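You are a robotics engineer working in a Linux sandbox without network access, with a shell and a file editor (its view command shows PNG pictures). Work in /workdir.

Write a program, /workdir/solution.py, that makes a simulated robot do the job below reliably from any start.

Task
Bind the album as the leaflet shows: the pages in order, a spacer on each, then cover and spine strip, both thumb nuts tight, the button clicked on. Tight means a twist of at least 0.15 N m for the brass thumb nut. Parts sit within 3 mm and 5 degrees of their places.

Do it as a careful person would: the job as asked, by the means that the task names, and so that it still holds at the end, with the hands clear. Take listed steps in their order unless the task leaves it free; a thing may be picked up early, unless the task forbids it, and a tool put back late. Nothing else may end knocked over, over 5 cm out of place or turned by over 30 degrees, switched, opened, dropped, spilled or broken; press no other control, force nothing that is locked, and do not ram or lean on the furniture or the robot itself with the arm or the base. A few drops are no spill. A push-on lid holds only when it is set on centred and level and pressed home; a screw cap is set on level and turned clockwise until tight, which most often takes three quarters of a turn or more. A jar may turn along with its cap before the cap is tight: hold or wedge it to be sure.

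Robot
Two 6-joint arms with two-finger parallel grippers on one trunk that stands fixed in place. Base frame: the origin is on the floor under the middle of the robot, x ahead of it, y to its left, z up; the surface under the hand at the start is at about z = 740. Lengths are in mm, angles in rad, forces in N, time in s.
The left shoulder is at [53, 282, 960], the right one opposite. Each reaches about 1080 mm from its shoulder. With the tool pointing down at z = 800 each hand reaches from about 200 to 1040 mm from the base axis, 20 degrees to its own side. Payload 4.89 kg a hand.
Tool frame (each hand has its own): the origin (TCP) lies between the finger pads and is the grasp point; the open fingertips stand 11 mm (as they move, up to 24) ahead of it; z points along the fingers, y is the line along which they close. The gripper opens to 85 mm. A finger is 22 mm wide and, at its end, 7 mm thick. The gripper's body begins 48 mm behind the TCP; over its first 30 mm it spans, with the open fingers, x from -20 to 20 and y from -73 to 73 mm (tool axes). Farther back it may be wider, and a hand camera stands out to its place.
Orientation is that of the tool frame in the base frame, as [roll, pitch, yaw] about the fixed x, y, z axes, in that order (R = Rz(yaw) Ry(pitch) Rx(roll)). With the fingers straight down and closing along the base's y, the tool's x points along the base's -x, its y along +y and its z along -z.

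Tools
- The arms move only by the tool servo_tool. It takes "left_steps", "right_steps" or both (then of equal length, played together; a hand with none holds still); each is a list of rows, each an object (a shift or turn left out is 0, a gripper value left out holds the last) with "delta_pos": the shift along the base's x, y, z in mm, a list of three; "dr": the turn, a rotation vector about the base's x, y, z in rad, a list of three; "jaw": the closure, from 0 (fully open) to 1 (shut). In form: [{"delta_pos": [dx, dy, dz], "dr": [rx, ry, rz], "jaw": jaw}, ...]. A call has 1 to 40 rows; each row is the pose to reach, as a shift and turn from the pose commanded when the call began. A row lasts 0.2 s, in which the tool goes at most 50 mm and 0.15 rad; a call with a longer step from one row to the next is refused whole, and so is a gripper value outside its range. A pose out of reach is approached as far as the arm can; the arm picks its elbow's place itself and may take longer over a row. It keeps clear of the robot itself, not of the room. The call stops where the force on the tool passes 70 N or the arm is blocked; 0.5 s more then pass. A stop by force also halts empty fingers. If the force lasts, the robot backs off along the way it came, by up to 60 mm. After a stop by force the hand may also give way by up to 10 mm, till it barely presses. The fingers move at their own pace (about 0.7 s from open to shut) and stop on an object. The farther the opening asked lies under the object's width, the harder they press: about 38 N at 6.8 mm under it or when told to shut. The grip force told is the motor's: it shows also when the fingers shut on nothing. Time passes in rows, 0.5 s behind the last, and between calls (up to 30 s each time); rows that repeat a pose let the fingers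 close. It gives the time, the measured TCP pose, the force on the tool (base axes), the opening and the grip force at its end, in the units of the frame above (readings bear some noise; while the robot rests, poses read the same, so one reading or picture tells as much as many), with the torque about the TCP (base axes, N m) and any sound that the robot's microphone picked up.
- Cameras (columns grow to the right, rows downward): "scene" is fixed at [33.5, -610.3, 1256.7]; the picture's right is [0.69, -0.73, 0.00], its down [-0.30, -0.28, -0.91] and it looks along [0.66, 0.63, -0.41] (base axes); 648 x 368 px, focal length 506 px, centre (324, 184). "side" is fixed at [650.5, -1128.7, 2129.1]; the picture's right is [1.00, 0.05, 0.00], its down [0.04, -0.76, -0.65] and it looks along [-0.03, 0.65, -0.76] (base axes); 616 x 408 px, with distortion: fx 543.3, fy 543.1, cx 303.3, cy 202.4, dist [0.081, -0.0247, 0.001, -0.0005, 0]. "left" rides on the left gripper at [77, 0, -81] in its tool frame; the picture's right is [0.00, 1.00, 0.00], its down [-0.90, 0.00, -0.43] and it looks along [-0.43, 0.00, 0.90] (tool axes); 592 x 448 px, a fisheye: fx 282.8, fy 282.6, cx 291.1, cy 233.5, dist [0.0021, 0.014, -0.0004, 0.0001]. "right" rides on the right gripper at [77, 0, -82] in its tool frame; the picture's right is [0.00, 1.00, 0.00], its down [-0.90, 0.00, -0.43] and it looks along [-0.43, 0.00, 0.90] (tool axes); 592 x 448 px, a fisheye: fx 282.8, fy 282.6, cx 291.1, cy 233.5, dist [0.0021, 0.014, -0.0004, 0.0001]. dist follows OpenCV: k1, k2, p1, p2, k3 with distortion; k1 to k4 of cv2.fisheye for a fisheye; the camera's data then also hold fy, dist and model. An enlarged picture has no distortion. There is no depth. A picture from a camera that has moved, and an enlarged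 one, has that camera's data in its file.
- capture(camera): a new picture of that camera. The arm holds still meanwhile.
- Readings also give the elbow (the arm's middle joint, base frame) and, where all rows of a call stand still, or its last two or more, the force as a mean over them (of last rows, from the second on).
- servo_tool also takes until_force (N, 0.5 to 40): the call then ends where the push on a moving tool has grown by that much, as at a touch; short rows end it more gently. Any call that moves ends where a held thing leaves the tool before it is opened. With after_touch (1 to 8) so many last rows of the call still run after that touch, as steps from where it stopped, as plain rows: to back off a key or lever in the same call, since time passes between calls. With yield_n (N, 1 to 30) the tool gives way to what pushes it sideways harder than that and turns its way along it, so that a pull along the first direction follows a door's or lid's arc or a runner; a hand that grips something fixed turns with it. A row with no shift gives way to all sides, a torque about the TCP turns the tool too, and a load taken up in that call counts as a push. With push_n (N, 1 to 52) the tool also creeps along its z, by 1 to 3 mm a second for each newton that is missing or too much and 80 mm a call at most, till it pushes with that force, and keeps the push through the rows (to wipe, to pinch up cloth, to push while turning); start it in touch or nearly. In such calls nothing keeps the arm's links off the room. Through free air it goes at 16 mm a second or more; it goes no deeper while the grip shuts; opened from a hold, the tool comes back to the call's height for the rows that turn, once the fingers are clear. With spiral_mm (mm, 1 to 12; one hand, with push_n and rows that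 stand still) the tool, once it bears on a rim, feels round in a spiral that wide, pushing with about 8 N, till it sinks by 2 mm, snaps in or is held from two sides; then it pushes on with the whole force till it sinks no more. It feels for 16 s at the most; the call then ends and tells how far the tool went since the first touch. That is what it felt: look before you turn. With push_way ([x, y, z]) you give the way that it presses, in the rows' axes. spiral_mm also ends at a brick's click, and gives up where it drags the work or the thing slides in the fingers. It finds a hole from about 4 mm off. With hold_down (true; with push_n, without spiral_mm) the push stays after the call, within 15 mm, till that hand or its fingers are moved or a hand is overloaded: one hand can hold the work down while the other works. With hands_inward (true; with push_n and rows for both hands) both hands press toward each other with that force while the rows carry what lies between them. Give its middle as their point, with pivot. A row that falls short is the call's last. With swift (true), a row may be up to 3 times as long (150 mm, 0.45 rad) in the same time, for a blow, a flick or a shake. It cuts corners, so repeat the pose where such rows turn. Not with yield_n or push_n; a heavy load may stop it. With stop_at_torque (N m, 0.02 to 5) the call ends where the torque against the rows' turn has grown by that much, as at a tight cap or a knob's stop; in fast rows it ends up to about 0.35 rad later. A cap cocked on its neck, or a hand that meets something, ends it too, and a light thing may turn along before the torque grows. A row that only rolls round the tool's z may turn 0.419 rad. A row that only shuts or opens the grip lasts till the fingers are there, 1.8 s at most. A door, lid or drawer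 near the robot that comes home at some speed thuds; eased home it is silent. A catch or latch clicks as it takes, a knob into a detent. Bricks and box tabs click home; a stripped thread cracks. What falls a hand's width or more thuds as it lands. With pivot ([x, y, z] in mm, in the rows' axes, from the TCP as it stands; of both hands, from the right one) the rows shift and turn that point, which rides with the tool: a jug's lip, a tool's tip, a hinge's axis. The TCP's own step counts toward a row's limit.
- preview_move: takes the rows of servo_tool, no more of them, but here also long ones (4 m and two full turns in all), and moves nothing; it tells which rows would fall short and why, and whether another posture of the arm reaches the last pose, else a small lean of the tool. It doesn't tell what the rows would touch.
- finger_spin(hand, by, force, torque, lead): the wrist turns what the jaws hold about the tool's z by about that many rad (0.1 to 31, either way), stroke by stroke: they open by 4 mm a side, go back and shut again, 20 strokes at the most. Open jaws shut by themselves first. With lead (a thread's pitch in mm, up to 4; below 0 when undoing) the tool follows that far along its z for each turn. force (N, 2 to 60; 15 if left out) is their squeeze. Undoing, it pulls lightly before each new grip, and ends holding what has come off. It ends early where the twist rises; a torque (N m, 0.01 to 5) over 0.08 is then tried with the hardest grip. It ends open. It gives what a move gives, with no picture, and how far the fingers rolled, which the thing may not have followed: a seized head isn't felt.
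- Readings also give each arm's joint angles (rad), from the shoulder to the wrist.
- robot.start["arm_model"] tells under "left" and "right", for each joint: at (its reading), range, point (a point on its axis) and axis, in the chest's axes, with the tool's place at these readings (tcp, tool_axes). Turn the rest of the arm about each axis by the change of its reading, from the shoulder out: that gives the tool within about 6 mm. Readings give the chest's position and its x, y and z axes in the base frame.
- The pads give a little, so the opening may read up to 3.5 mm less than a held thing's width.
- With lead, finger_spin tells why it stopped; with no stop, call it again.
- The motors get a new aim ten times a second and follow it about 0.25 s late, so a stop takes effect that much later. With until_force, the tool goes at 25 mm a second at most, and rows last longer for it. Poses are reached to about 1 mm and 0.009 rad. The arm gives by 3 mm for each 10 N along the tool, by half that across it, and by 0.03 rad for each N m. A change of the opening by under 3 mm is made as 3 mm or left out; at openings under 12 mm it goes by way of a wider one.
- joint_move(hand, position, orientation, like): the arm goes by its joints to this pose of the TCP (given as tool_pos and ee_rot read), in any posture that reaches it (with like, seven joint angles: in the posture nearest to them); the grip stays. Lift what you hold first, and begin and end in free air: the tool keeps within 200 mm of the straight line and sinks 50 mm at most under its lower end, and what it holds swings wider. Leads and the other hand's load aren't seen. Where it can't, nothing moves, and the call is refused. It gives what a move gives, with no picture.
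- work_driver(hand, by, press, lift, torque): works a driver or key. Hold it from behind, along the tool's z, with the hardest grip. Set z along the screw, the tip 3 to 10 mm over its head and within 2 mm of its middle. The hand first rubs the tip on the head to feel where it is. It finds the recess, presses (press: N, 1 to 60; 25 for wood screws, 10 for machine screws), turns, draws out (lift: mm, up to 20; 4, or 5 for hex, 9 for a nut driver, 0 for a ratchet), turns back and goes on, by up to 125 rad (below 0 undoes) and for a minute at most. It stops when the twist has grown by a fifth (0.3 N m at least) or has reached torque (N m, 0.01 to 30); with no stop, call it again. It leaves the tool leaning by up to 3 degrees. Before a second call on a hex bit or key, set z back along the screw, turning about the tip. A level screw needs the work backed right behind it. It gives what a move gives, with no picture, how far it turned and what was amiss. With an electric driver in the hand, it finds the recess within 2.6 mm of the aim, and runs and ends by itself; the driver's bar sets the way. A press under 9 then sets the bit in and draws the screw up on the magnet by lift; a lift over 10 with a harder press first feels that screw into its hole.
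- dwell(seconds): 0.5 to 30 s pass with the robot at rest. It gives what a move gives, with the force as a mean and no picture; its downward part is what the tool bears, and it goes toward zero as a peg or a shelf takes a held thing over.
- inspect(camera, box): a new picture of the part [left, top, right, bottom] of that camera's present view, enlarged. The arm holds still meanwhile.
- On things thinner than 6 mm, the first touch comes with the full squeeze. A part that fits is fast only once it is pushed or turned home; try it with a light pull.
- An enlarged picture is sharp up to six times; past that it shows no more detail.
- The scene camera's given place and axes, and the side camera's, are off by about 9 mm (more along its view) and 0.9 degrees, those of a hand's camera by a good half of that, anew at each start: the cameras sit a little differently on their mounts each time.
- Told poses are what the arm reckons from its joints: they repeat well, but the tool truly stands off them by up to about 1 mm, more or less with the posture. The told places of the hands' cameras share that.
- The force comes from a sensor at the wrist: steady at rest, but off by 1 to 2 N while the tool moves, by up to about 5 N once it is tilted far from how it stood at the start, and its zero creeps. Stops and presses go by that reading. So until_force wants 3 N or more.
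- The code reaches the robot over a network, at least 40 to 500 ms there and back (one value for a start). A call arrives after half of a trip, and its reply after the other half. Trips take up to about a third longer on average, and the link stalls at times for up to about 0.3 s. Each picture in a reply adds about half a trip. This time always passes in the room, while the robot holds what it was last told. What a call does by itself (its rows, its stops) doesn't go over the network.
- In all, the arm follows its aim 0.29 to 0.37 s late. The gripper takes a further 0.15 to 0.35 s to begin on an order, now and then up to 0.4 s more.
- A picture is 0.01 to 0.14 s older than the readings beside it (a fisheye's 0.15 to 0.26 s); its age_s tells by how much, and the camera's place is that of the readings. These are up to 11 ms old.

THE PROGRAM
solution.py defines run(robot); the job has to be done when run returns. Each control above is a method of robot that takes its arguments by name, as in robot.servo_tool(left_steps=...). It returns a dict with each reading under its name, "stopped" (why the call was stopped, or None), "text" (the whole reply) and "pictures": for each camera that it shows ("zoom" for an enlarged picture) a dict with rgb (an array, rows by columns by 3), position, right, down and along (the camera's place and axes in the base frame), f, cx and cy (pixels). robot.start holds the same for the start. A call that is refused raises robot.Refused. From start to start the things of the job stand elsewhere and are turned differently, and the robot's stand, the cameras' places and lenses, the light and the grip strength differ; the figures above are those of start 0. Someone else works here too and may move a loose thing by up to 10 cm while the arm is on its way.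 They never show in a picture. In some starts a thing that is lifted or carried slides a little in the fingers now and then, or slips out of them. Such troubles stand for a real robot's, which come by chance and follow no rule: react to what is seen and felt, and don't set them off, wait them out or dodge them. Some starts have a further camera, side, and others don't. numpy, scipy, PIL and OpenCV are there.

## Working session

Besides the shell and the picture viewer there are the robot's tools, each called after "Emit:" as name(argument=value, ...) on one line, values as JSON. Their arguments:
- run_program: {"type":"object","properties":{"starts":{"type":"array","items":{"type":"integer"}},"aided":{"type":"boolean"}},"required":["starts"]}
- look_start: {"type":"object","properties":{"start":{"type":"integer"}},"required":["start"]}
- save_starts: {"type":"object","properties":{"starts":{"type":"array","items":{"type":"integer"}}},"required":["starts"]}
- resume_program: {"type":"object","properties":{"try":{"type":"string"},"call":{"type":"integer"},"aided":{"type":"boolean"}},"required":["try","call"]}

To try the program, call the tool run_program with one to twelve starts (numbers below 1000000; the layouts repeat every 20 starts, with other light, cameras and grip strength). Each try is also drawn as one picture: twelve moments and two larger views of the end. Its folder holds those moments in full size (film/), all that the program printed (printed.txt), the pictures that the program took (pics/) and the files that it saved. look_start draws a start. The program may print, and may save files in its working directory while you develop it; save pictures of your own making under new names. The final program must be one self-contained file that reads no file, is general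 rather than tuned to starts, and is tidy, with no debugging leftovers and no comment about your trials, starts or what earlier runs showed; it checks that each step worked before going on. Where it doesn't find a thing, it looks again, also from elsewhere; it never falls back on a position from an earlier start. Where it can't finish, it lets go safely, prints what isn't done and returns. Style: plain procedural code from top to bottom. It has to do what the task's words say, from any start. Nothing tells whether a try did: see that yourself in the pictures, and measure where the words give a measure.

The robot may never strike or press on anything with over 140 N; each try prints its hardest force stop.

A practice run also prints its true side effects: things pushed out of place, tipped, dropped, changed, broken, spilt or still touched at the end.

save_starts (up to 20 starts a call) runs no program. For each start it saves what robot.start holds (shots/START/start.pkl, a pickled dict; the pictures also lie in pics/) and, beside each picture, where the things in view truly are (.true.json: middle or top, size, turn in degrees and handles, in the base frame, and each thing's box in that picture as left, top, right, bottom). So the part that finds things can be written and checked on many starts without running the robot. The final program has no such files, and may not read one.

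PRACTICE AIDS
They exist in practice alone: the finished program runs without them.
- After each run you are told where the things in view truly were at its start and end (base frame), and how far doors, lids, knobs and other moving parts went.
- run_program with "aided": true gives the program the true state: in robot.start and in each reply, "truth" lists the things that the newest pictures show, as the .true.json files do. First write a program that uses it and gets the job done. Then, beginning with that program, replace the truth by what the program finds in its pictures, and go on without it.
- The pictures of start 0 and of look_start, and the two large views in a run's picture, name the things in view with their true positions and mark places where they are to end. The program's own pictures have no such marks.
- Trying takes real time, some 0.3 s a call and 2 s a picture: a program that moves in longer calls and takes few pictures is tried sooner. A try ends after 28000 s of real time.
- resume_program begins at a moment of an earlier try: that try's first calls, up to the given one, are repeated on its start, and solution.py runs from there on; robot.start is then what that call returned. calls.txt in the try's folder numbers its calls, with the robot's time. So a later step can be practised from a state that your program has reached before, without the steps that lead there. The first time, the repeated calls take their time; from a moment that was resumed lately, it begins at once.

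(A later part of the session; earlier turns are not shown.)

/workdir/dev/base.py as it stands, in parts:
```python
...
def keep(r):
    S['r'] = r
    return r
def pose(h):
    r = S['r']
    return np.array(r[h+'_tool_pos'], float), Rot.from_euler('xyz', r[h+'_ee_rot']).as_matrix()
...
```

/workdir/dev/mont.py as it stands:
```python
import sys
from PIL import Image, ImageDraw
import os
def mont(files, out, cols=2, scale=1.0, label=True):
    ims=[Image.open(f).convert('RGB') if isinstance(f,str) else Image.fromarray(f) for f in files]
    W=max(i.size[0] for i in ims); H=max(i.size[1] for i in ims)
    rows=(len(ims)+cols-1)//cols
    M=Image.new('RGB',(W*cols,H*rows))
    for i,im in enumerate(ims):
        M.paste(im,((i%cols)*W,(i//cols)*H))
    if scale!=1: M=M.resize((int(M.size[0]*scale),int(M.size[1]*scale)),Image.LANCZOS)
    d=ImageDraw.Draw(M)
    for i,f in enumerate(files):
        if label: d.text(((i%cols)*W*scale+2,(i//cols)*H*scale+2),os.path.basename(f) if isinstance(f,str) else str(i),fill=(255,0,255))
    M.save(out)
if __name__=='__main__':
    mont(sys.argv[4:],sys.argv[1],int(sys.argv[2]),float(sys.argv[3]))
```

Emit:
run_program(starts=[0], aided=true)

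```text
start 0: the program ran to its end; ended at 98 s after 73 calls; force stops 0; side effects: none; picture: runs/003_start0/film.png
truly, at the start (base frame, mm): green album page middle [733.0, 295.0, 762.0], turned -90.0 degrees; kraft spacer middle [733.0, -280.0, 761.0], turned -90.0 degrees; pink album page middle [628.0, 95.0, 762.0], turned -90.0 degrees; kraft spacer middle [733.0, -327.0, 761.0], turned -90.0 degrees; yellow album page middle [761.0, 145.0, 762.0], turned -90.0 degrees; kraft spacer middle [733.0, -374.0, 761.0], turned -90.0 degrees; blue album page middle [628.0, 195.0, 762.0], turned -90.0 degrees; kraft spacer middle [761.0, -233.0, 761.0], turned -90.0 degrees; album front cover middle [628.0, -155.0, 764.0], turned -90.0 degrees; red spine strip middle [628.0, -230.0, 760.0], turned -90.0 degrees; brass thumb nut middle [801.0, -122.0, 755.0], turned 110.0 degrees; brass thumb nut middle [755.0, 46.0, 755.0], turned -136.0 degrees; ivory cover button middle [799.0, 51.0, 755.0], turned 36.0 degrees; album back cover middle [603.0, -30.0, 783.0], turned -90.0 degrees; album project board middle [673.0, -30.0, 752.0], turned -90.0 degrees
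truly, at the end (base frame, mm): green album page middle [733.0, 295.0, 762.0], turned -90.0 degrees; kraft spacer middle [733.0, -280.0, 761.0], turned -90.0 degrees; pink album page middle [628.0, 95.0, 762.0], turned -90.0 degrees; kraft spacer middle [733.0, -327.0, 761.0], turned -90.0 degrees; yellow album page middle [761.0, 145.0, 762.0], turned -90.0 degrees; kraft spacer middle [733.0, -374.0, 761.0], turned -90.0 degrees; blue album page middle [628.0, 195.0, 762.0], turned -90.0 degrees; kraft spacer middle [761.0, -233.0, 761.0], turned -90.0 degrees; album front cover middle [628.0, -155.0, 764.0], turned -90.0 degrees; red spine strip middle [628.0, -230.0, 760.0], turned -90.0 degrees; brass thumb nut middle [801.0, -122.0, 755.0], turned 110.0 degrees; brass thumb nut middle [755.0, 46.0, 755.0], turned -136.0 degrees; ivory cover button middle [799.0, 51.0, 755.0], turned 36.0 degrees; album back cover middle [603.0, -30.0, 783.0], turned -90.0 degrees; album project board middle [673.0, -30.0, 752.0], turned -90.0 degrees; yellow stamped t-shirt middle [540.0, -733.0, 770.0], its own corners (two of the hem, then the upper outer ends) [[505.0, -722.0, 742.0], [514.0, -664.0, 742.0], [496.0, -701.0, 763.0], [574.0, -733.0, 741.0]], the middle of its top edge [573.0, -670.0, 742.0], 21% lying open
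y as much as was asked; the commanded pose now lies on the row's line, as far along as the tool got
  dwell 78.0 [569.4, -330.4, 773.3] [-3.138, 0.004, 3.142] [0.0, 0.5, 0.4] 22.4 0.0 None
w16 80.1 [570.1, -329.6, 782.1] [3.138, -0.004, -3.142] [-0.3, 0.2, -0.4] 16.5 0.2 None
w16 (448, 592, 3) 282.8 291.1 233.5 0.9 
  touch 82.9 [570.0, -329.9, 773.4] [3.138, -0.004, -3.142] [0.0, -0.1, 0.5] 16.5 0.1 stopped in row 9 (right hand): the force on the tool changed by as much as was asked; the commanded pose now lies on the row's line, as far along as the tool got
  dwell 84.1 [570.0, -329.9, 773.4] [3.138, -0.004, -3.142] [-0.1, 0.0, 0.3] 16.5 0.0 None
w0 86.2 [570.6, -330.3, 781.7] [-3.138, 0.003, -3.142] [-0.2, 0.2, -0.6] 0.0 27.4 None
w0 (448, 592, 3) 282.8 291.1 233.5 0.8 
  touch 89.1 [570.2, -329.8, 772.9] [-3.138, 0.002, -3.142] [-0.1, -0.2, 0.2] 0.0 27.6 stopped in row 8 (right hand): the force on the tool changed by as much as was asked; the commanded pose now lies on the row's line, as far along as the tool got
clock: 89.1
left_tool_pos: [499.8, 399.6, 1049.8]
left_ee_rot: [3.141, 0.0, -3.141]
left_wrist_force: [1.0, -0.3, 0.5]
left_wrist_torque: [0.06, 0.15, -0.02]
left_width: 85.1
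left_grip_force: 0.1
left_joint angles: [-0.264, -0.148, 0.0, 1.946, 1.799, 1.571, -0.262]
left_elbow: [0.9, 397.0, 1380.1]
right_tool_pos: [570.2, -329.8, 772.9]
right_ee_rot: [-3.138, 0.002, -3.142]
right_wrist_force: [-0.1, -0.2, 0.2]
right_wrist_torque: [0.02, 0.0, 0.02]
right_width: 0.0
right_grip_force: 27.6
right_joint angles: [-0.086, 0.45, 0.0, 2.11, 2.564, 1.574, -0.086]
right_elbow: [244.9, -428.9, 1342.9]
right joints allow a turn about the tool's z of: [3.142, -2.967]
chest position: [-0.1, -0.1, 959.9]
chest axes: [[1.0, 0.0, 0.0], [0.0, 1.0, 0.0], [0.0, 0.0, 1.0]]
stopped in row 8 (right hand): the force on the tool changed by as much as was asked; the commanded pose now lies on the row's line, as far along as the tool got
  dwell 90.3 [570.3, -329.9, 773.0] [-3.138, 0.003, -3.142] [-0.1, -0.1, 0.2] 0.0 27.6 None
  push 91.8 [570.3, -329.9, 772.9] [-3.138, 0.002, -3.142] [-0.3, -0.2, 2.9] 0.0 28.1 None
  push 93.3 [570.3, -329.9, 772.9] [-3.138, 0.002, -3.142] [-1.1, -0.1, 5.7] 0.0 28.2 None
  push 94.8 [570.3, -329.9, 772.9] [-3.138, 0.002, -3.142] [-1.9, -0.2, 8.2] 0.0 27.3 None
  push 96.3 [570.3, -329.9, 772.9] [-3.138, 0.002, -3.142] [-2.4, -0.3, 10.6] 0.0 28.4 None
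up 97.6 [570.1, -329.8, 826.2] [3.138, -0.005, -3.142] [-0.3, 0.0, -0.4] 0.0 27.5 None
```

```bash
cd /workdir && cat $(ls -d runs/* | tail -1)/printed.txt
```

```text
v 5.0 [610.2, -31.3, 900.1] [3.141, 0.0, -3.14] [0.3, -0.6, -0.2] 85.1 0.0 None
 v2 7.0 [609.4, -29.2, 900.1] [3.141, 0.0, -3.14] [0.5, -0.2, -0.2] 85.1 0.0 None
f0 (448, 592, 3) 282.8 291.1 233.5 1.0 ['stopped', 'text', 'taken', 'truth', 'pictures']
z0 (592, 592, 3) 435.4 296.0 408.3 0.9 
v 9.1 [610.5, -29.8, 850.2] [3.141, 0.0, -3.14] [0.0, 0.2, 0.2] 85.1 0.1 None
 v2 10.2 [609.6, -30.7, 850.1] [3.142, 0.0, 3.135] [0.1, 0.0, 0.3] 85.1 0.1 None
f1 (448, 592, 3) 282.8 291.1 233.5 1.0 
z1 (592, 592, 3) 435.4 296.0 408.3 0.8 
v 12.3 [660.1, -89.7, 880.2] [3.14, 0.0, -3.14] [-0.3, 0.4, -0.3] 85.1 0.2 None
 v2 13.4 [659.7, -89.4, 879.8] [-3.142, 0.0, -3.14] [-0.4, 0.4, 0.0] 85.1 0.0 None
f2 (448, 592, 3) 282.8 291.1 233.5 0.8 
z2 (592, 592, 3) 435.4 296.0 408.3 0.8 
v 15.6 [559.9, -90.7, 879.5] [3.141, 0.004, -3.141] [0.1, 0.2, 0.0] 85.1 0.0 None
 v2 16.8 [560.9, -89.9, 880.3] [-3.141, 0.0, -3.14] [-0.1, 0.2, -0.1] 85.1 0.0 None
f3 (448, 592, 3) 282.8 291.1 233.5 0.9 
z3 (592, 592, 3) 435.4 296.0 408.3 0.9 
v 20.2 [609.6, -59.6, 880.1] [-3.138, -0.007, -1.943] [-0.3, -0.2, -0.3] 85.1 0.1 None
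 v2 21.3 [609.9, -60.8, 880.0] [3.14, 0.005, -1.944] [-0.4, 0.0, -0.4] 85.1 0.0 None
f4 (448, 592, 3) 282.8 291.1 233.5 0.9 
z4 (592, 592, 3) 435.4 296.0 408.3 0.8 
v 26.6 [610.1, -89.6, 879.7] [-3.141, 0.0, 1.941] [0.1, 0.5, -0.1] 85.1 0.1 None
 v2 27.7 [610.0, -89.6, 879.7] [-3.141, 0.0, 1.943] [0.0, 0.3, 0.0] 85.1 0.1 None
f5 (448, 592, 3) 282.8 291.1 233.5 0.9 
z5 (592, 592, 3) 435.4 296.0 408.3 0.9 
v 31.1 [609.9, -90.0, 880.2] [-3.136, -0.351, -3.142] [0.4, 0.4, -0.2] 85.1 0.1 None
 v2 32.2 [609.9, -90.2, 880.2] [3.135, -0.351, -3.14] [0.3, 0.4, -0.4] 85.1 0.0 None
f6 (448, 592, 3) 282.8 291.1 233.5 1.2 
z6 (592, 592, 3) 435.4 296.0 408.3 0.9 
v 35.1 [610.4, -89.9, 880.7] [3.142, 0.351, -3.141] [-0.1, -0.5, 0.3] 85.1 0.0 None
 v2 36.2 [609.7, -90.5, 879.2] [-3.14, 0.349, -3.142] [0.1, -0.1, 0.3] 85.1 0.1 None
f7 (448, 592, 3) 282.8 291.1 233.5 0.8 
z7 (592, 592, 3) 435.4 296.0 408.3 0.8 
v 38.4 [610.0, -90.0, 979.8] [3.138, 0.002, -3.142] [-0.2, -0.1, -0.4] 85.1 0.0 None
 v2 39.5 [610.2, -89.9, 980.1] [3.138, 0.002, -3.142] [-0.1, 0.0, -0.5] 85.1 0.0 None
f8 (448, 592, 3) 282.8 291.1 233.5 0.8 
z8 (592, 592, 3) 435.4 296.0 408.3 0.8 
wide (592, 592, 3) 776.6 267.1 466.6 0.8 
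small (592, 592, 3) 2208.4 225.7 402.3 0.8 
w85 45.6 [569.7, -330.1, 781.8] [-3.138, 0.004, -3.141] [-0.1, 0.0, 0.3] 85.1 0.0 None
w85 (448, 592, 3) 282.8 291.1 233.5 0.9 
  touch 50.2 [570.3, -330.0, 760.2] [-3.14, 0.002, -3.141] [0.2, -0.4, 0.9] 85.1 0.6 stopped in row 17 (right hand): the force on the tool changed by as much as was asked; the commanded pose now lies on the row's line, as far along as the tool got
  dwell 51.4 [570.3, -329.9, 760.2] [-3.138, 0.004, -3.141] [-0.2, -0.3, 0.7] 85.1 0.1 None
w70 53.5 [570.4, -330.0, 781.4] [3.138, -0.004, 3.141] [0.4, 0.3, -0.6] 70.3 0.1 None
w70 (448, 592, 3) 282.8 291.1 233.5 0.9 
  touch 57.5 [569.7, -330.4, 765.3] [3.14, -0.004, 3.141] [0.3, 0.2, 0.9] 70.3 0.6 stopped in row 14 (right hand): the force on the tool changed by as much as was asked; the commanded pose now lies on the row's line, as far along as the tool got
  dwell 58.7 [569.7, -330.5, 765.4] [3.138, -0.004, 3.141] [0.1, 0.0, 0.7] 70.3 0.1 None
w54 60.8 [570.3, -329.6, 782.0] [-3.138, 0.003, -3.141] [0.0, 0.3, -0.6] 54.3 0.0 None
w54 (448, 592, 3) 282.8 291.1 233.5 0.8 
  touch 64.2 [569.9, -330.0, 769.3] [-3.138, 0.002, -3.141] [0.0, 0.0, 0.8] 54.3 0.4 stopped in row 11 (right hand): the force on the tool changed by as much as was asked; the commanded pose now lies on the row's line, as far along as the tool got
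  dwell 65.4 [569.9, -330.0, 769.3] [-3.138, 0.003, -3.141] [-0.3, -0.2, 0.6] 54.3 0.1 None
w35 67.5 [570.1, -329.8, 782.1] [3.138, -0.003, -3.141] [0.1, 0.3, -0.6] 35.3 0.1 None
w35 (448, 592, 3) 282.8 291.1 233.5 0.8 
  touch 70.6 [570.2, -329.8, 772.4] [3.14, -0.003, -3.141] [-0.3, 0.3, 0.7] 35.3 0.2 stopped in row 9 (right hand): the force on the tool changed by as much as was asked; the commanded pose now lies on the row's line, as far along as the tool got
  dwell 71.8 [570.2, -329.8, 772.4] [3.138, -0.003, -3.141] [-0.1, 0.4, 0.1] 35.3 0.0 None
w22 73.9 [570.0, -329.7, 781.4] [-3.138, 0.004, 3.142] [-0.1, -0.1, -0.2] 22.4 0.0 None
w22 (448, 592, 3) 282.8 291.1 233.5 0.8 
  touch 76.7 [569.4, -330.4, 773.3] [-3.138, 0.002, 3.142] [-0.1, 0.2, 0.9] 22.4 0.0 stopped in row 8 (right hand): the force on the tool changed by as much as was asked; the commanded pose now lies on the row's line, as far along as the tool got
  dwell 78.0 [569.4, -330.4, 773.3] [-3.138, 0.004, 3.142] [0.0, 0.5, 0.4] 22.4 0.0 None
w16 80.1 [570.1, -329.6, 782.1] [3.138, -0.004, -3.142] [-0.3, 0.2, -0.4] 16.5 0.2 None
w16 (448, 592, 3) 282.8 291.1 233.5 0.9 
  touch 82.9 [570.0, -329.9, 773.4] [3.138, -0.004, -3.142] [0.0, -0.1, 0.5] 16.5 0.1 stopped in row 9 (right hand): the force on the tool changed by as much as was asked; the commanded pose now lies on the row's line, as far along as the tool got
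  dwell 84.1 [570.0, -329.9, 773.4] [3.138, -0.004, -3.142] [-0.1, 0.0, 0.3] 16.5 0.0 None
w0 86.2 [570.6, -330.3, 781.7] [-3.138, 0.003, -3.142] [-0.2, 0.2, -0.6] 0.0 27.4 None
w0 (448, 592, 3) 282.8 291.1 233.5 0.8 
  touch 89.1 [570.2, -329.8, 772.9] [-3.138, 0.002, -3.142] [-0.1, -0.2, 0.2] 0.0 27.6 stopped in row 8 (right hand): the force on the tool changed by as much as was asked; the commanded pose now lies on the row's line, as far along as the tool got
clock: 89.1
left_tool_pos: [499.8, 399.6, 1049.8]
left_ee_rot: [3.141, 0.0, -3.141]
left_wrist_force: [1.0, -0.3, 0.5]
left_wrist_torque: [0.06, 0.15, -0.02]
left_width: 85.1
left_grip_force: 0.1
left_joint angles: [-0.264, -0.148, 0.0, 1.946, 1.799, 1.571, -0.262]
left_elbow: [0.9, 397.0, 1380.1]
right_tool_pos: [570.2, -329.8, 772.9]
right_ee_rot: [-3.138, 0.002, -3.142]
right_wrist_force: [-0.1, -0.2, 0.2]
right_wrist_torque: [0.02, 0.0, 0.02]
right_width: 0.0
right_grip_force: 27.6
right_joint angles: [-0.086, 0.45, 0.0, 2.11, 2.564, 1.574, -0.086]
right_elbow: [244.9, -428.9, 1342.9]
right joints allow a turn about the tool's z of: [3.142, -2.967]
chest position: [-0.1, -0.1, 959.9]
chest axes: [[1.0, 0.0, 0.0], [0.0, 1.0, 0.0], [0.0, 0.0, 1.0]]
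stopped in row 8 (right hand): the force on the tool changed by as much as was asked; the commanded pose now lies on the row's line, as far along as the tool got
  dwell 90.3 [570.3, -329.9, 773.0] [-3.138, 0.003, -3.142] [-0.1, -0.1, 0.2] 0.0 27.6 None
  push 91.8 [570.3, -329.9, 772.9] [-3.138, 0.002, -3.142] [-0.3, -0.2, 2.9] 0.0 28.1 None
  push 93.3 [570.3, -329.9, 772.9] [-3.138, 0.002, -3.142] [-1.1, -0.1, 5.7] 0.0 28.2 None
  push 94.8 [570.3, -329.9, 772.9] [-3.138, 0.002, -3.142] [-1.9, -0.2, 8.2] 0.0 27.3 None
  push 96.3 [570.3, -329.9, 772.9] [-3.138, 0.002, -3.142] [-2.4, -0.3, 10.6] 0.0 28.4 None
up 97.6 [570.1, -329.8, 826.2] [3.138, -0.005, -3.142] [-0.3, 0.0, -0.4] 0.0 27.5 None
```

```bash
cd /workdir && cat dev/base.py > solution.py; cat >> solution.py <<'E'
def run(robot):
    np.set_printoptions(precision=1,suppress=True,linewidth=200,floatmode='fixed',sign=' ')
    keep(robot.start)
    h='right'
    f=open('log.txt','w')
    C=dict(zip('pR',pose(h)))
    def go(d,rv=(0,0,0),n=1,hold=0,**kw):
        d=np.array(d,float); rv=np.array(rv,float)
        rows=[dict(delta_pos=(d*(i+1)/n).tolist(),dr=(rv*(i+1)/n).tolist()) for i in range(n)]
        rows+=[rows[-1]]*hold
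        keep(robot.servo_tool(right_steps=rows,**kw))
        C['p']=C['p']+d; C['R']=Rot.from_rotvec(rv).as_matrix()@C['R']
        p,R=pose(h)
        print(d,(rv*1000) if rv.any() else '',n,hold,'err',p-C['p'],Rot.from_matrix(R@C['R'].T).as_rotvec()*1000,file=f)
    go([-15,280,-150],n=8)
    go([0,0,0]); go([0,0,0],hold=5)
    for i in range(2): go([0,0,-10]); go([0,0,10])
    for i in range(2): go([0,0,-10],n=8,hold=3); go([0,0,10],n=8,hold=3)
    for i in range(5): go([0.3,0,0])
    for i in range(5): go([0,0.3,0])
    for i in range(4): go([0,-0.6,0])
    for i in range(3): go([0,1.2,0])
    for i in range(4): go([0,0,-2])
    for i in range(2): go([10,0,0]); go([-10,0,0])
    for i in range(2): go([0,10,0]); go([0,-10,0])
    for i in range(5): go([0,0,0],[0,0,0.002])
    for i in range(3): go([0,0,0],[0,0,-0.005])
    for i in range(3): go([0,0,3],[0,0,0.003])
    for i in range(2): go([0,0,0],[0,0,0.03]); go([0,0,0],[0,0,-0.03])
    f.close()
E
```

```text
(no output)
```

Emit:
run_program(starts=[0], aided=true)

```text
start 0: the program ran to its end; ended at 72 s after 55 calls; force stops 0; side effects: none; picture: runs/004_start0/film.png
truly, at the start (base frame, mm): green album page middle [733.0, 295.0, 762.0], turned -90.0 degrees; kraft spacer middle [733.0, -280.0, 761.0], turned -90.0 degrees; pink album page middle [628.0, 95.0, 762.0], turned -90.0 degrees; kraft spacer middle [733.0, -327.0, 761.0], turned -90.0 degrees; yellow album page middle [761.0, 145.0, 762.0], turned -90.0 degrees; kraft spacer middle [733.0, -374.0, 761.0], turned -90.0 degrees; blue album page middle [628.0, 195.0, 762.0], turned -90.0 degrees; kraft spacer middle [761.0, -233.0, 761.0], turned -90.0 degrees; album front cover middle [628.0, -155.0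, 764.0], turned -90.0 degrees; red spine strip middle [628.0, -230.0, 760.0], turned -90.0 degrees; brass thumb nut middle [801.0, -122.0, 755.0], turned 110.0 degrees; brass thumb nut middle [755.0, 46.0, 755.0], turned -136.0 degrees; ivory cover button middle [799.0, 51.0, 755.0], turned 36.0 degrees; album back cover middle [603.0, -30.0, 783.0], turned -90.0 degrees; album project board middle [673.0, -30.0, 752.0], turned -90.0 degrees
truly, at the end (base frame, mm): green album page middle [733.0, 295.0, 762.0], turned -90.0 degrees; kraft spacer middle [733.0, -280.0, 761.0], turned -90.0 degrees; pink album page middle [628.0, 95.0, 762.0], turned -90.0 degrees; kraft spacer middle [733.0, -327.0, 761.0], turned -90.0 degrees; yellow album page middle [761.0, 145.0, 762.0], turned -90.0 degrees; kraft spacer middle [733.0, -374.0, 761.0], turned -90.0 degrees; blue album page middle [628.0, 195.0, 762.0], turned -90.0 degrees; kraft spacer middle [761.0, -233.0, 761.0], turned -90.0 degrees; album front cover middle [628.0, -155.0, 764.0], turned -90.0 degrees; red spine strip middle [628.0, -230.0, 760.0], turned -90.0 degrees; brass thumb nut middle [801.0, -122.0, 755.0], turned 110.0 degrees; brass thumb nut middle [755.0, 46.0, 755.0], turned -136.0 degrees; ivory cover button middle [799.0, 51.0, 755.0], turned 36.0 degrees; album back cover middle [603.0, -30.0, 783.0], turned -90.0 degrees; album project board middle [673.0, -30.0, 752.0], turned -90.0 degrees; album leaflet middle [947.0, -58.0, 873.0], turned -91.0 degrees
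```

```bash
cd /workdir && cat $(ls -d runs/* | tail -1)/log.txt
```

```text
[ -15.0  280.0 -150.0]  8 0 err [-0.3  0.0  0.1] [ 0.0  0.0  0.0]
[ 0.0  0.0  0.0]  1 0 err [-0.2 -0.4  0.2] [ 0.0  0.0  0.0]
[ 0.0  0.0  0.0]  1 5 err [-0.2 -0.4  0.2] [ 0.0  0.0  0.0]
[  0.0   0.0 -10.0]  1 0 err [ 0.1 -0.5  0.2] [ 0.0  0.0  0.0]
[  0.0   0.0  10.0]  1 0 err [ 0.1 -0.4  0.1] [ 0.0 -2.0 -0.0]
[  0.0   0.0 -10.0]  1 0 err [-0.1 -0.5  0.2] [ 0.0  0.0  0.0]
[  0.0   0.0  10.0]  1 0 err [-0.2 -0.3  0.1] [ 0.0 -2.0 -0.0]
[  0.0   0.0 -10.0]  8 3 err [-0.1 -0.5  0.5] [ 0.0  0.0  0.0]
[  0.0   0.0  10.0]  8 3 err [-0.2 -0.3 -0.2] [ 0.0  0.0  0.0]
[  0.0   0.0 -10.0]  8 3 err [-0.3 -0.3  0.1] [ 0.0  0.0  0.0]
[  0.0   0.0  10.0]  8 3 err [-0.4 -0.3  0.0] [ 0.0  0.0  0.0]
[ 0.3  0.0  0.0]  1 0 err [-0.7 -0.3  0.0] [ 0.0  0.0  0.0]
[ 0.3  0.0  0.0]  1 0 err [-0.1 -1.0 -0.2] [ 0.0  0.0  0.0]
[ 0.3  0.0  0.0]  1 0 err [ 0.0 -0.1 -0.1] [ 0.0  0.0  0.0]
[ 0.3  0.0  0.0]  1 0 err [-0.2 -0.2  0.0] [ 0.0  0.0  0.0]
[ 0.3  0.0  0.0]  1 0 err [-0.5 -0.2  0.0] [ 0.0  0.0  0.0]
[ 0.0  0.3  0.0]  1 0 err [-0.5 -0.5  0.0] [ 0.0  0.0  0.0]
[ 0.0  0.3  0.0]  1 0 err [-0.5 -0.8  0.0] [ 0.0  0.0  0.0]
[ 0.0  0.3  0.0]  1 0 err [ 0.4 -0.4 -0.2] [ 0.0  0.0  0.0]
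[ 0.0  0.3  0.0]  1 0 err [ 0.0 -0.3 -0.2] [ 0.0  0.0  0.0]
[ 0.0  0.3  0.0]  1 0 err [-0.4 -0.4 -0.1] [ 0.0  0.0  0.0]
[ 0.0 -0.6  0.0]  1 0 err [-0.5  0.2 -0.1] [ 0.0  0.0  0.0]
[ 0.0 -0.6  0.0]  1 0 err [-0.2 -0.5  0.0] [ 0.0  0.0  0.0]
[ 0.0 -0.6  0.0]  1 0 err [-0.3  0.1 -0.1] [ 0.0  0.0  0.0]
[ 0.0 -0.6  0.0]  1 0 err [ 0.3 -0.1 -0.1] [ 0.0  0.0  0.0]
[ 0.0  1.2  0.0]  1 0 err [-0.5 -0.6 -0.2] [ 0.0  0.0  0.0]
[ 0.0  1.2  0.0]  1 0 err [-0.4 -0.3 -0.1] [ 0.0  0.0  0.0]
[ 0.0  1.2  0.0]  1 0 err [-0.1  0.1 -0.4] [ 0.0  0.0  0.0]
[ 0.0  0.0 -2.0]  1 0 err [-0.5 -0.1 -0.1] [ 0.0  0.0  0.0]
[ 0.0  0.0 -2.0]  1 0 err [-0.3  0.0 -0.1] [ 0.0  0.0  0.0]
[ 0.0  0.0 -2.0]  1 0 err [-0.5  0.0  0.1] [ 0.0  0.0  0.0]
[ 0.0  0.0 -2.0]  1 0 err [-0.6 -0.1 -0.1] [ 0.0  0.0  0.0]
[ 10.0   0.0   0.0]  1 0 err [ 0.0 -0.4  0.1] [ 0.0  0.0  0.0]
[-10.0   0.0   0.0]  1 0 err [-0.3 -0.7  0.2] [ 0.0 -2.0 -0.0]
[ 10.0   0.0   0.0]  1 0 err [-0.5 -0.2  0.3] [ 0.0  0.0  0.0]
[-10.0   0.0   0.0]  1 0 err [-0.3 -0.5  0.0] [ 0.0  0.0  0.0]
[  0.0  10.0   0.0]  1 0 err [ 0.3 -0.4  0.5] [ 0.0  0.0  0.0]
[  0.0 -10.0   0.0]  1 0 err [-0.6 -0.3 -0.1] [ 1.0  0.0 -0.0]
[  0.0  10.0   0.0]  1 0 err [ 0.3 -0.6  0.6] [ 0.0 -2.0 -0.0]
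[  0.0 -10.0   0.0]  1 0 err [-0.4 -0.1  0.1] [ 1.0  0.0 -0.0]
[ 0.0  0.0  0.0] [ 0.0  0.0  2.0] 1 0 err [-0.3 -0.2  0.2] [ 0.0  0.0 -2.0]
[ 0.0  0.0  0.0] [ 0.0  0.0  2.0] 1 0 err [-0.3 -0.2  0.2] [ 0.0  0.0 -4.0]
[ 0.0  0.0  0.0] [ 0.0  0.0  2.0] 1 0 err [-0.3 -0.2  0.2] [-0.0  0.0 -6.0]
[ 0.0  0.0  0.0] [ 0.0  0.0  2.0] 1 0 err [-0.3 -0.2  0.2] [-1.2 -0.0  1.0]
[ 0.0  0.0  0.0] [ 0.0  0.0  2.0] 1 0 err [-0.3 -0.2  0.2] [-1.2 -0.0 -1.0]
[ 0.0  0.0  0.0] [ 0.0  0.0 -5.0] 1 0 err [-0.3 -0.2  0.2] [-1.2 -0.0  4.0]
[ 0.0  0.0  0.0] [ 0.0  0.0 -5.0] 1 0 err [-0.3 -0.2  0.2] [-1.2 -0.0  0.0]
[ 0.0  0.0  0.0] [ 0.0  0.0 -5.0] 1 0 err [-0.4 -0.2  0.2] [-1.2  0.0 -4.2]
[ 0.0  0.0  3.0] [ 0.0  0.0  3.0] 1 0 err [-0.4 -0.3  0.1] [-0.2 -0.0  2.0]
[ 0.0  0.0  3.0] [ 0.0  0.0  3.0] 1 0 err [-0.4 -0.1  0.3] [-0.2 -0.0 -1.0]
[ 0.0  0.0  3.0] [ 0.0  0.0  3.0] 1 0 err [-0.6 -0.2  0.4] [-0.2 -0.0 -4.0]
[ 0.0  0.0  0.0] [  0.0   0.0  30.0] 1 0 err [-0.6 -0.2  0.3] [-1.0 -0.0  1.0]
[ 0.0  0.0  0.0] [  0.0   0.0 -30.0] 1 0 err [-0.7 -0.2  0.3] [-1.0 -0.0 -2.0]
[ 0.0  0.0  0.0] [  0.0   0.0  30.0] 1 0 err [-0.7 -0.1  0.3] [-1.0 -0.0 -3.0]
[ 0.0  0.0  0.0] [  0.0   0.0 -30.0] 1 0 err [-0.7 -0.2  0.2] [-0.0 -0.0  1.0]
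```

```bash
cd /workdir && cat > dev/cam.py <<'E'
import numpy as np, cv2, pickle, time
from scipy.spatial.transform import Rotation as Rot
from scipy.optimize import least_squares
np.set_printoptions(precision=2,suppress=True,linewidth=200)
def told(p):
    A=np.stack([p['right'],p['down'],p['along']],1).astype(float)
    return np.array(p['position'],float), Rot.from_matrix(A).as_matrix()
def cam(p,m):
    c,A=told(p)
    return c+A@m[:3], A@Rot.from_rotvec(m[3:6]).as_matrix()
def project(p,m,P):
    c,A=cam(p,m); q=(P-c)@A
    if p.get('model')=='fisheye':
        r=np.hypot(q[...,0],q[...,1])+1e-9; t=np.arctan2(r,q[...,2]); k=p['dist']; t2=t*t
        s=t*(1+t2*(k[0]+t2*(k[1]+t2*(k[2]+t2*k[3]))))/r
    else: s=1/np.maximum(q[...,2],1e-3)
    return np.stack([p['cx']+p['f']*q[...,0]*s-0.5,p['cy']+p.get('fy',p['f'])*q[...,1]*s-0.5],-1)
def rays_c(p,uv):
    x=(uv[...,0]+0.5-p['cx'])/p['f']; y=(uv[...,1]+0.5-p['cy'])/p.get('fy',p['f'])
    if p.get('model')=='fisheye':
        d=np.hypot(x,y)+1e-9; t=d.copy(); k=p['dist']
        for _ in range(6):
            t2=t*t; t=d/(1+t2*(k[0]+t2*(k[1]+t2*(k[2]+t2*k[3]))))
        v=np.stack([x/d*np.sin(t),y/d*np.sin(t),np.cos(t)],-1)
    else: v=np.stack([x,y,np.ones_like(x)],-1)
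    return v/np.linalg.norm(v,axis=-1,keepdims=True)
def ortho(p,m,c,half,z,res):
    xs=np.arange(-half[0],half[0],res)+c[0]; ys=np.arange(-half[1],half[1],res)+c[1]
    X,Y=np.meshgrid(xs,ys,indexing='ij')
    uv=project(p,m,np.stack([X,Y,np.full_like(X,z)],-1)).astype('f4')
    return cv2.remap(p['rgb'],uv[...,0],uv[...,1],cv2.INTER_CUBIC), np.array([xs[0],ys[0]])
def feats(p,m,c,half,z,res):
    im,o=ortho(p,m,c,half,z,res)
    g=cv2.cvtColor(im,cv2.COLOR_RGB2GRAY)
    mask=cv2.erode((im.max(2)>0).astype('u1'),np.ones((15,15),'u1'))
    k,d=cv2.SIFT_create(1500,contrastThreshold=0.02,enable_precise_upscale=True).detectAndCompute(g,mask)
    xy=np.array([q.pt[::-1] for q in k])*res+o
    cc,A=cam(p,m); v=(np.c_[xy,np.full(len(xy),z)]-cc)@A
    return xy,d,v/np.linalg.norm(v,axis=1,keepdims=True)
def calib(pics,c,m=np.zeros(6),half=(110,170),z=763,res=0.35):
    F=[feats(p,m,c,half,z,res) for p in pics]
    M=[]
    for i in range(len(F)):
        for j in range(i):
            for a,b in cv2.BFMatcher().knnMatch(F[i][1],F[j][1],2):
                if a.distance<0.7*b.distance and np.linalg.norm(F[i][0][a.queryIdx]-F[j][0][a.trainIdx])<25:
                    M.append((i,j,*F[i][2][a.queryIdx],*F[j][2][a.trainIdx]))
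    M=np.array(M); I=M[:,0].astype(int); J=M[:,1].astype(int)
    def geo(m):
        cs,As=map(np.array,zip(*[cam(p,m) for p in pics]))
        s=np.array([1,1,1+(m[6] if len(m)>6 else 0)])
        return cs[I],np.einsum('nij,nj->ni',As[I],M[:,2:5]*s),cs[J],np.einsum('nij,nj->ni',As[J],M[:,5:8]*s)
    def res_(m):
        c1,a,c2,b=geo(m); n=np.cross(a,b)
        return np.sum((c1-c2)*n,1)/np.linalg.norm(n,axis=1)
    for fs in (2,0.3,0.1):
        r=least_squares(res_,m,loss='cauchy',f_scale=fs,x_scale=[1,1,1]+[.005]*(len(m)-3)); m=r.x
    e=res_(m); c1,a,c2,b=geo(m); n=np.cross(a,b)
    t=np.sum(np.cross(c2-c1,b)*n,1)/np.sum(n*n,1); P=c1+a*t[:,None]
    sd=np.sqrt(np.diag(np.linalg.inv(r.jac.T@r.jac)))*0.1
    print(len(M),'med',np.median(abs(e)).round(3),'m',m[:3],m[3:]*1000,'sd',sd[:3],sd[3:]*1000)
    return m,P[abs(e)<0.15],(I,J,e)
E
cat > /tmp/a.py <<'E'
import sys; sys.path.insert(0,'dev')
from cam import *
D={d['tag']:d for d in pickle.load(open('runs/003_start0/data.pkl','rb'))}
for i in range(9):
    d=D[f'z{i}']; R=Rot.from_euler('xyz',d['read']['right_ee_rot']).as_matrix(); c,A=told(d['pic'])
    print(i,R.T@(c-d['read']['right_tool_pos']),(R.T@A)[:,2]*1000,(R.T@A)[:,0]*1000, c-told(D[f'f{i}']['pic'])[0])
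for k in 'zf':
  for sel in (range(9),(0,1,2,3,4,5),(2,3,4,5,8),(4,5,6,7),(3,4,5,7)):
    t=time.time()
    m,P,_=calib([D[f'{k}{i}']['pic'] for i in sel],(620,-90))
    s=(abs(P[:,0]-628)<55)&(abs(P[:,1]+155)<24)
    print('   ',k,list(sel),'cover z',np.median(P[s,2]).round(2),round(time.time()-t,1))
calib([D[f'z{i}']['pic'] for i in range(9)],(620,-90),m=np.zeros(7))
calib([D[f'f{i}']['pic'] for i in range(9)],(620,-90),m=np.zeros(7))
E
python3 /tmp/a.py
```

```text
0 [ 77.2    0.47 -81.3 ] [-430.58   -1.35  902.55] [  -0.1  1000.      1.45] [0. 0. 0.]
1 [ 77.21   0.56 -81.2 ] [-430.7    -0.82  902.49] [  -0.72 1000.      0.56] [0. 0. 0.]
2 [ 77.     0.36 -81.6 ] [-430.05   -1.45  902.8 ] [   0.21 1000.      1.71] [0.  0.  0.1]
3 [ 77.3    0.47 -81.2 ] [-430.17   -0.27  902.75] [   0.42 1000.      0.5 ] [0. 0. 0.]
4 [ 76.43   0.54 -81.28] [-429.44   -1.5   903.09] [  -1.39 1000.      1.  ] [0.  0.1 0. ]
5 [ 77.79   0.05 -81.3 ] [-431.88   -0.38  901.93] [   0.32 1000.      0.58] [0. 0. 0.]
6 [ 76.88   0.41 -81.11] [-430.23   -0.25  902.72] [  -0.09 1000.      0.23] [0. 0. 0.]
7 [ 77.15   0.43 -81.6 ] [-430.42   -0.12  902.63] [   1.21 1000.      0.71] [0. 0. 0.]
8 [ 77.04   0.46 -81.15] [-429.3    -1.65  903.16] [   0.82 1000.      2.22] [0.  0.  0.1]
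2379 med 0.147 m [0.71 1.06 5.71] [0.65 1.78 1.09] sd [0.03 0.04 0.03] [0.14 0.12 0.11]
    z [0, 1, 2, 3, 4, 5, 6, 7, 8] cover z 762.2 1.8
974 med 0.122 m [ 1.   -8.23 24.43] [-0.93  0.58  0.67] sd [0.05 2.55 5.31] [0.28 0.19 0.14]
    z [0, 1, 2, 3, 4, 5] cover z 741.68 1.1
671 med 0.11 m [ 0.96 -9.09 26.68] [0.7  0.53 2.56] sd [0.05 2.69 5.61] [0.17 0.22 0.21]
    z [2, 3, 4, 5, 8] cover z 738.66 0.9
389 med 0.133 m [0.96 1.19 6.08] [0.75 0.69 0.86] sd [0.08 0.13 0.13] [0.5  0.37 0.33]
    z [4, 5, 6, 7] cover z 762.6 0.7
384 med 0.131 m [1.04 1.2  5.64] [0.89 0.26 0.55] sd [0.1  0.16 0.11] [0.62 0.4  0.39]
    z [3, 4, 5, 7] cover z 762.33 0.7
1961 med 0.197 m [0.92 1.04 5.54] [-0.21  1.77  1.01] sd [0.04 0.05 0.04] [0.17 0.16 0.14]
    f [0, 1, 2, 3, 4, 5, 6, 7, 8] cover z 762.1 1.5
864 med 0.182 m [ 1.29 -4.32 16.82] [-0.01  0.2   1.06] sd [0.07 3.48 7.26] [0.34 0.31 0.21]
    f [0, 1, 2, 3, 4, 5] cover z 749.64 1.2
488 med 0.2 m [ 0.94 -7.73 23.86] [0.12 1.74 1.29] sd [0.08 3.62 7.58] [0.29 0.36 0.34]
    f [2, 3, 4, 5, 8] cover z 741.64 1.0
300 med 0.169 m [1.33 1.12 5.9 ] [-0.21  0.05 -0.33] sd [0.12 0.13 0.16] [0.51 0.55 0.34]
    f [4, 5, 6, 7] cover z 762.69 0.8
305 med 0.197 m [1.11 1.51 5.17] [1.27 0.98 0.32] sd [0.1  0.17 0.11] [0.62 0.44 0.4 ]
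    f [3, 4, 5, 7] cover z 762.27 0.8
2379 med 0.145 m [0.68 0.99 6.09] [ 0.42  1.97  0.95 -1.9 ] sd [0.03 0.04 0.07] [0.14 0.12 0.11 0.33]
1961 med 0.198 m [0.88 1.02 5.72] [-0.28  1.96  1.   -1.05] sd [0.04 0.05 0.09] [0.17 0.17 0.13 0.45]
```

```bash
cd /workdir && cat > /tmp/a.py <<'E'
import sys; sys.path.insert(0,'dev')
from cam import *
from mont import mont
from PIL import Image
D={d['tag']:d for d in pickle.load(open('runs/003_start0/data.pkl','rb'))}
m=np.array([0.8,1.06,5.7,0.00065,0.0015,0.001])
def grid(im,res,half):
    im=im.copy()
    for ax in (0,1):
        for v in np.arange(-100,100,1):
            k=int(round((v+half[ax])/res)); L=14 if v%10==0 else 8 if v%5==0 else 4
            if 0<=k<im.shape[ax]:
                if ax==0: im[k,:L]=255; im[k,-L:]=255
                else: im[:L,k]=255; im[-L:,k]=255
    return im
cz=pickle.load(open('runs/002_start0/covz.pkl','rb'))['pictures']['zoom']
bz=pickle.load(open('runs/002_start0/backz.pkl','rb'))['pictures']['zoom']
ims=[]
for p,c,z,half in [(cz,(628,-155),762,(70,35)),(cz,(628,-230),762,(70,15)),(bz,(603,-30),764,(70,40)),(bz,(603,-11),804,(70,10)),(D['z1']['pic'],(603,-11),804,(70,10)),(D['z5']['pic'],(603,-11),804,(70,10)),(D['f0']['pic'],(628,95),761.5,(70,35))]:
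    ims.append(grid(ortho(p,m,c,half,z,1/7)[0],1/7,half))
Image.fromarray(np.hstack(ims)).save('/tmp/m.png')
o=[]
for s in range(20):
    d=pickle.load(open(f'shots/{s}/start.pkl','rb'))
    for h in('left','right'):
        R=Rot.from_euler('xyz',d[h+'_ee_rot']).as_matrix(); p=d['pictures'][h]
        o.append([*R.T@(p['position']-d[h+'_tool_pos']),*R.T@p['along']*1000])
o=np.array(o); print(o[::2].mean(0),o[::2].std(0)); print(o[1::2].mean(0),o[1::2].std(0))
mont([D[k]['pic']['rgb'] for k in ('z1','w54','w16')],'/tmp/m2.png',3,0.9)
E
python3 /tmp/a.py
```

```text
[  76.91   -0.21  -82.23 -430.33   -0.25  902.68] [0.72 0.58 0.25 0.57 0.99 0.26]
[  76.7     0.07  -81.11 -430.4    -0.    902.63] [0.55 0.49 0.93 0.66 1.25 0.31]
```

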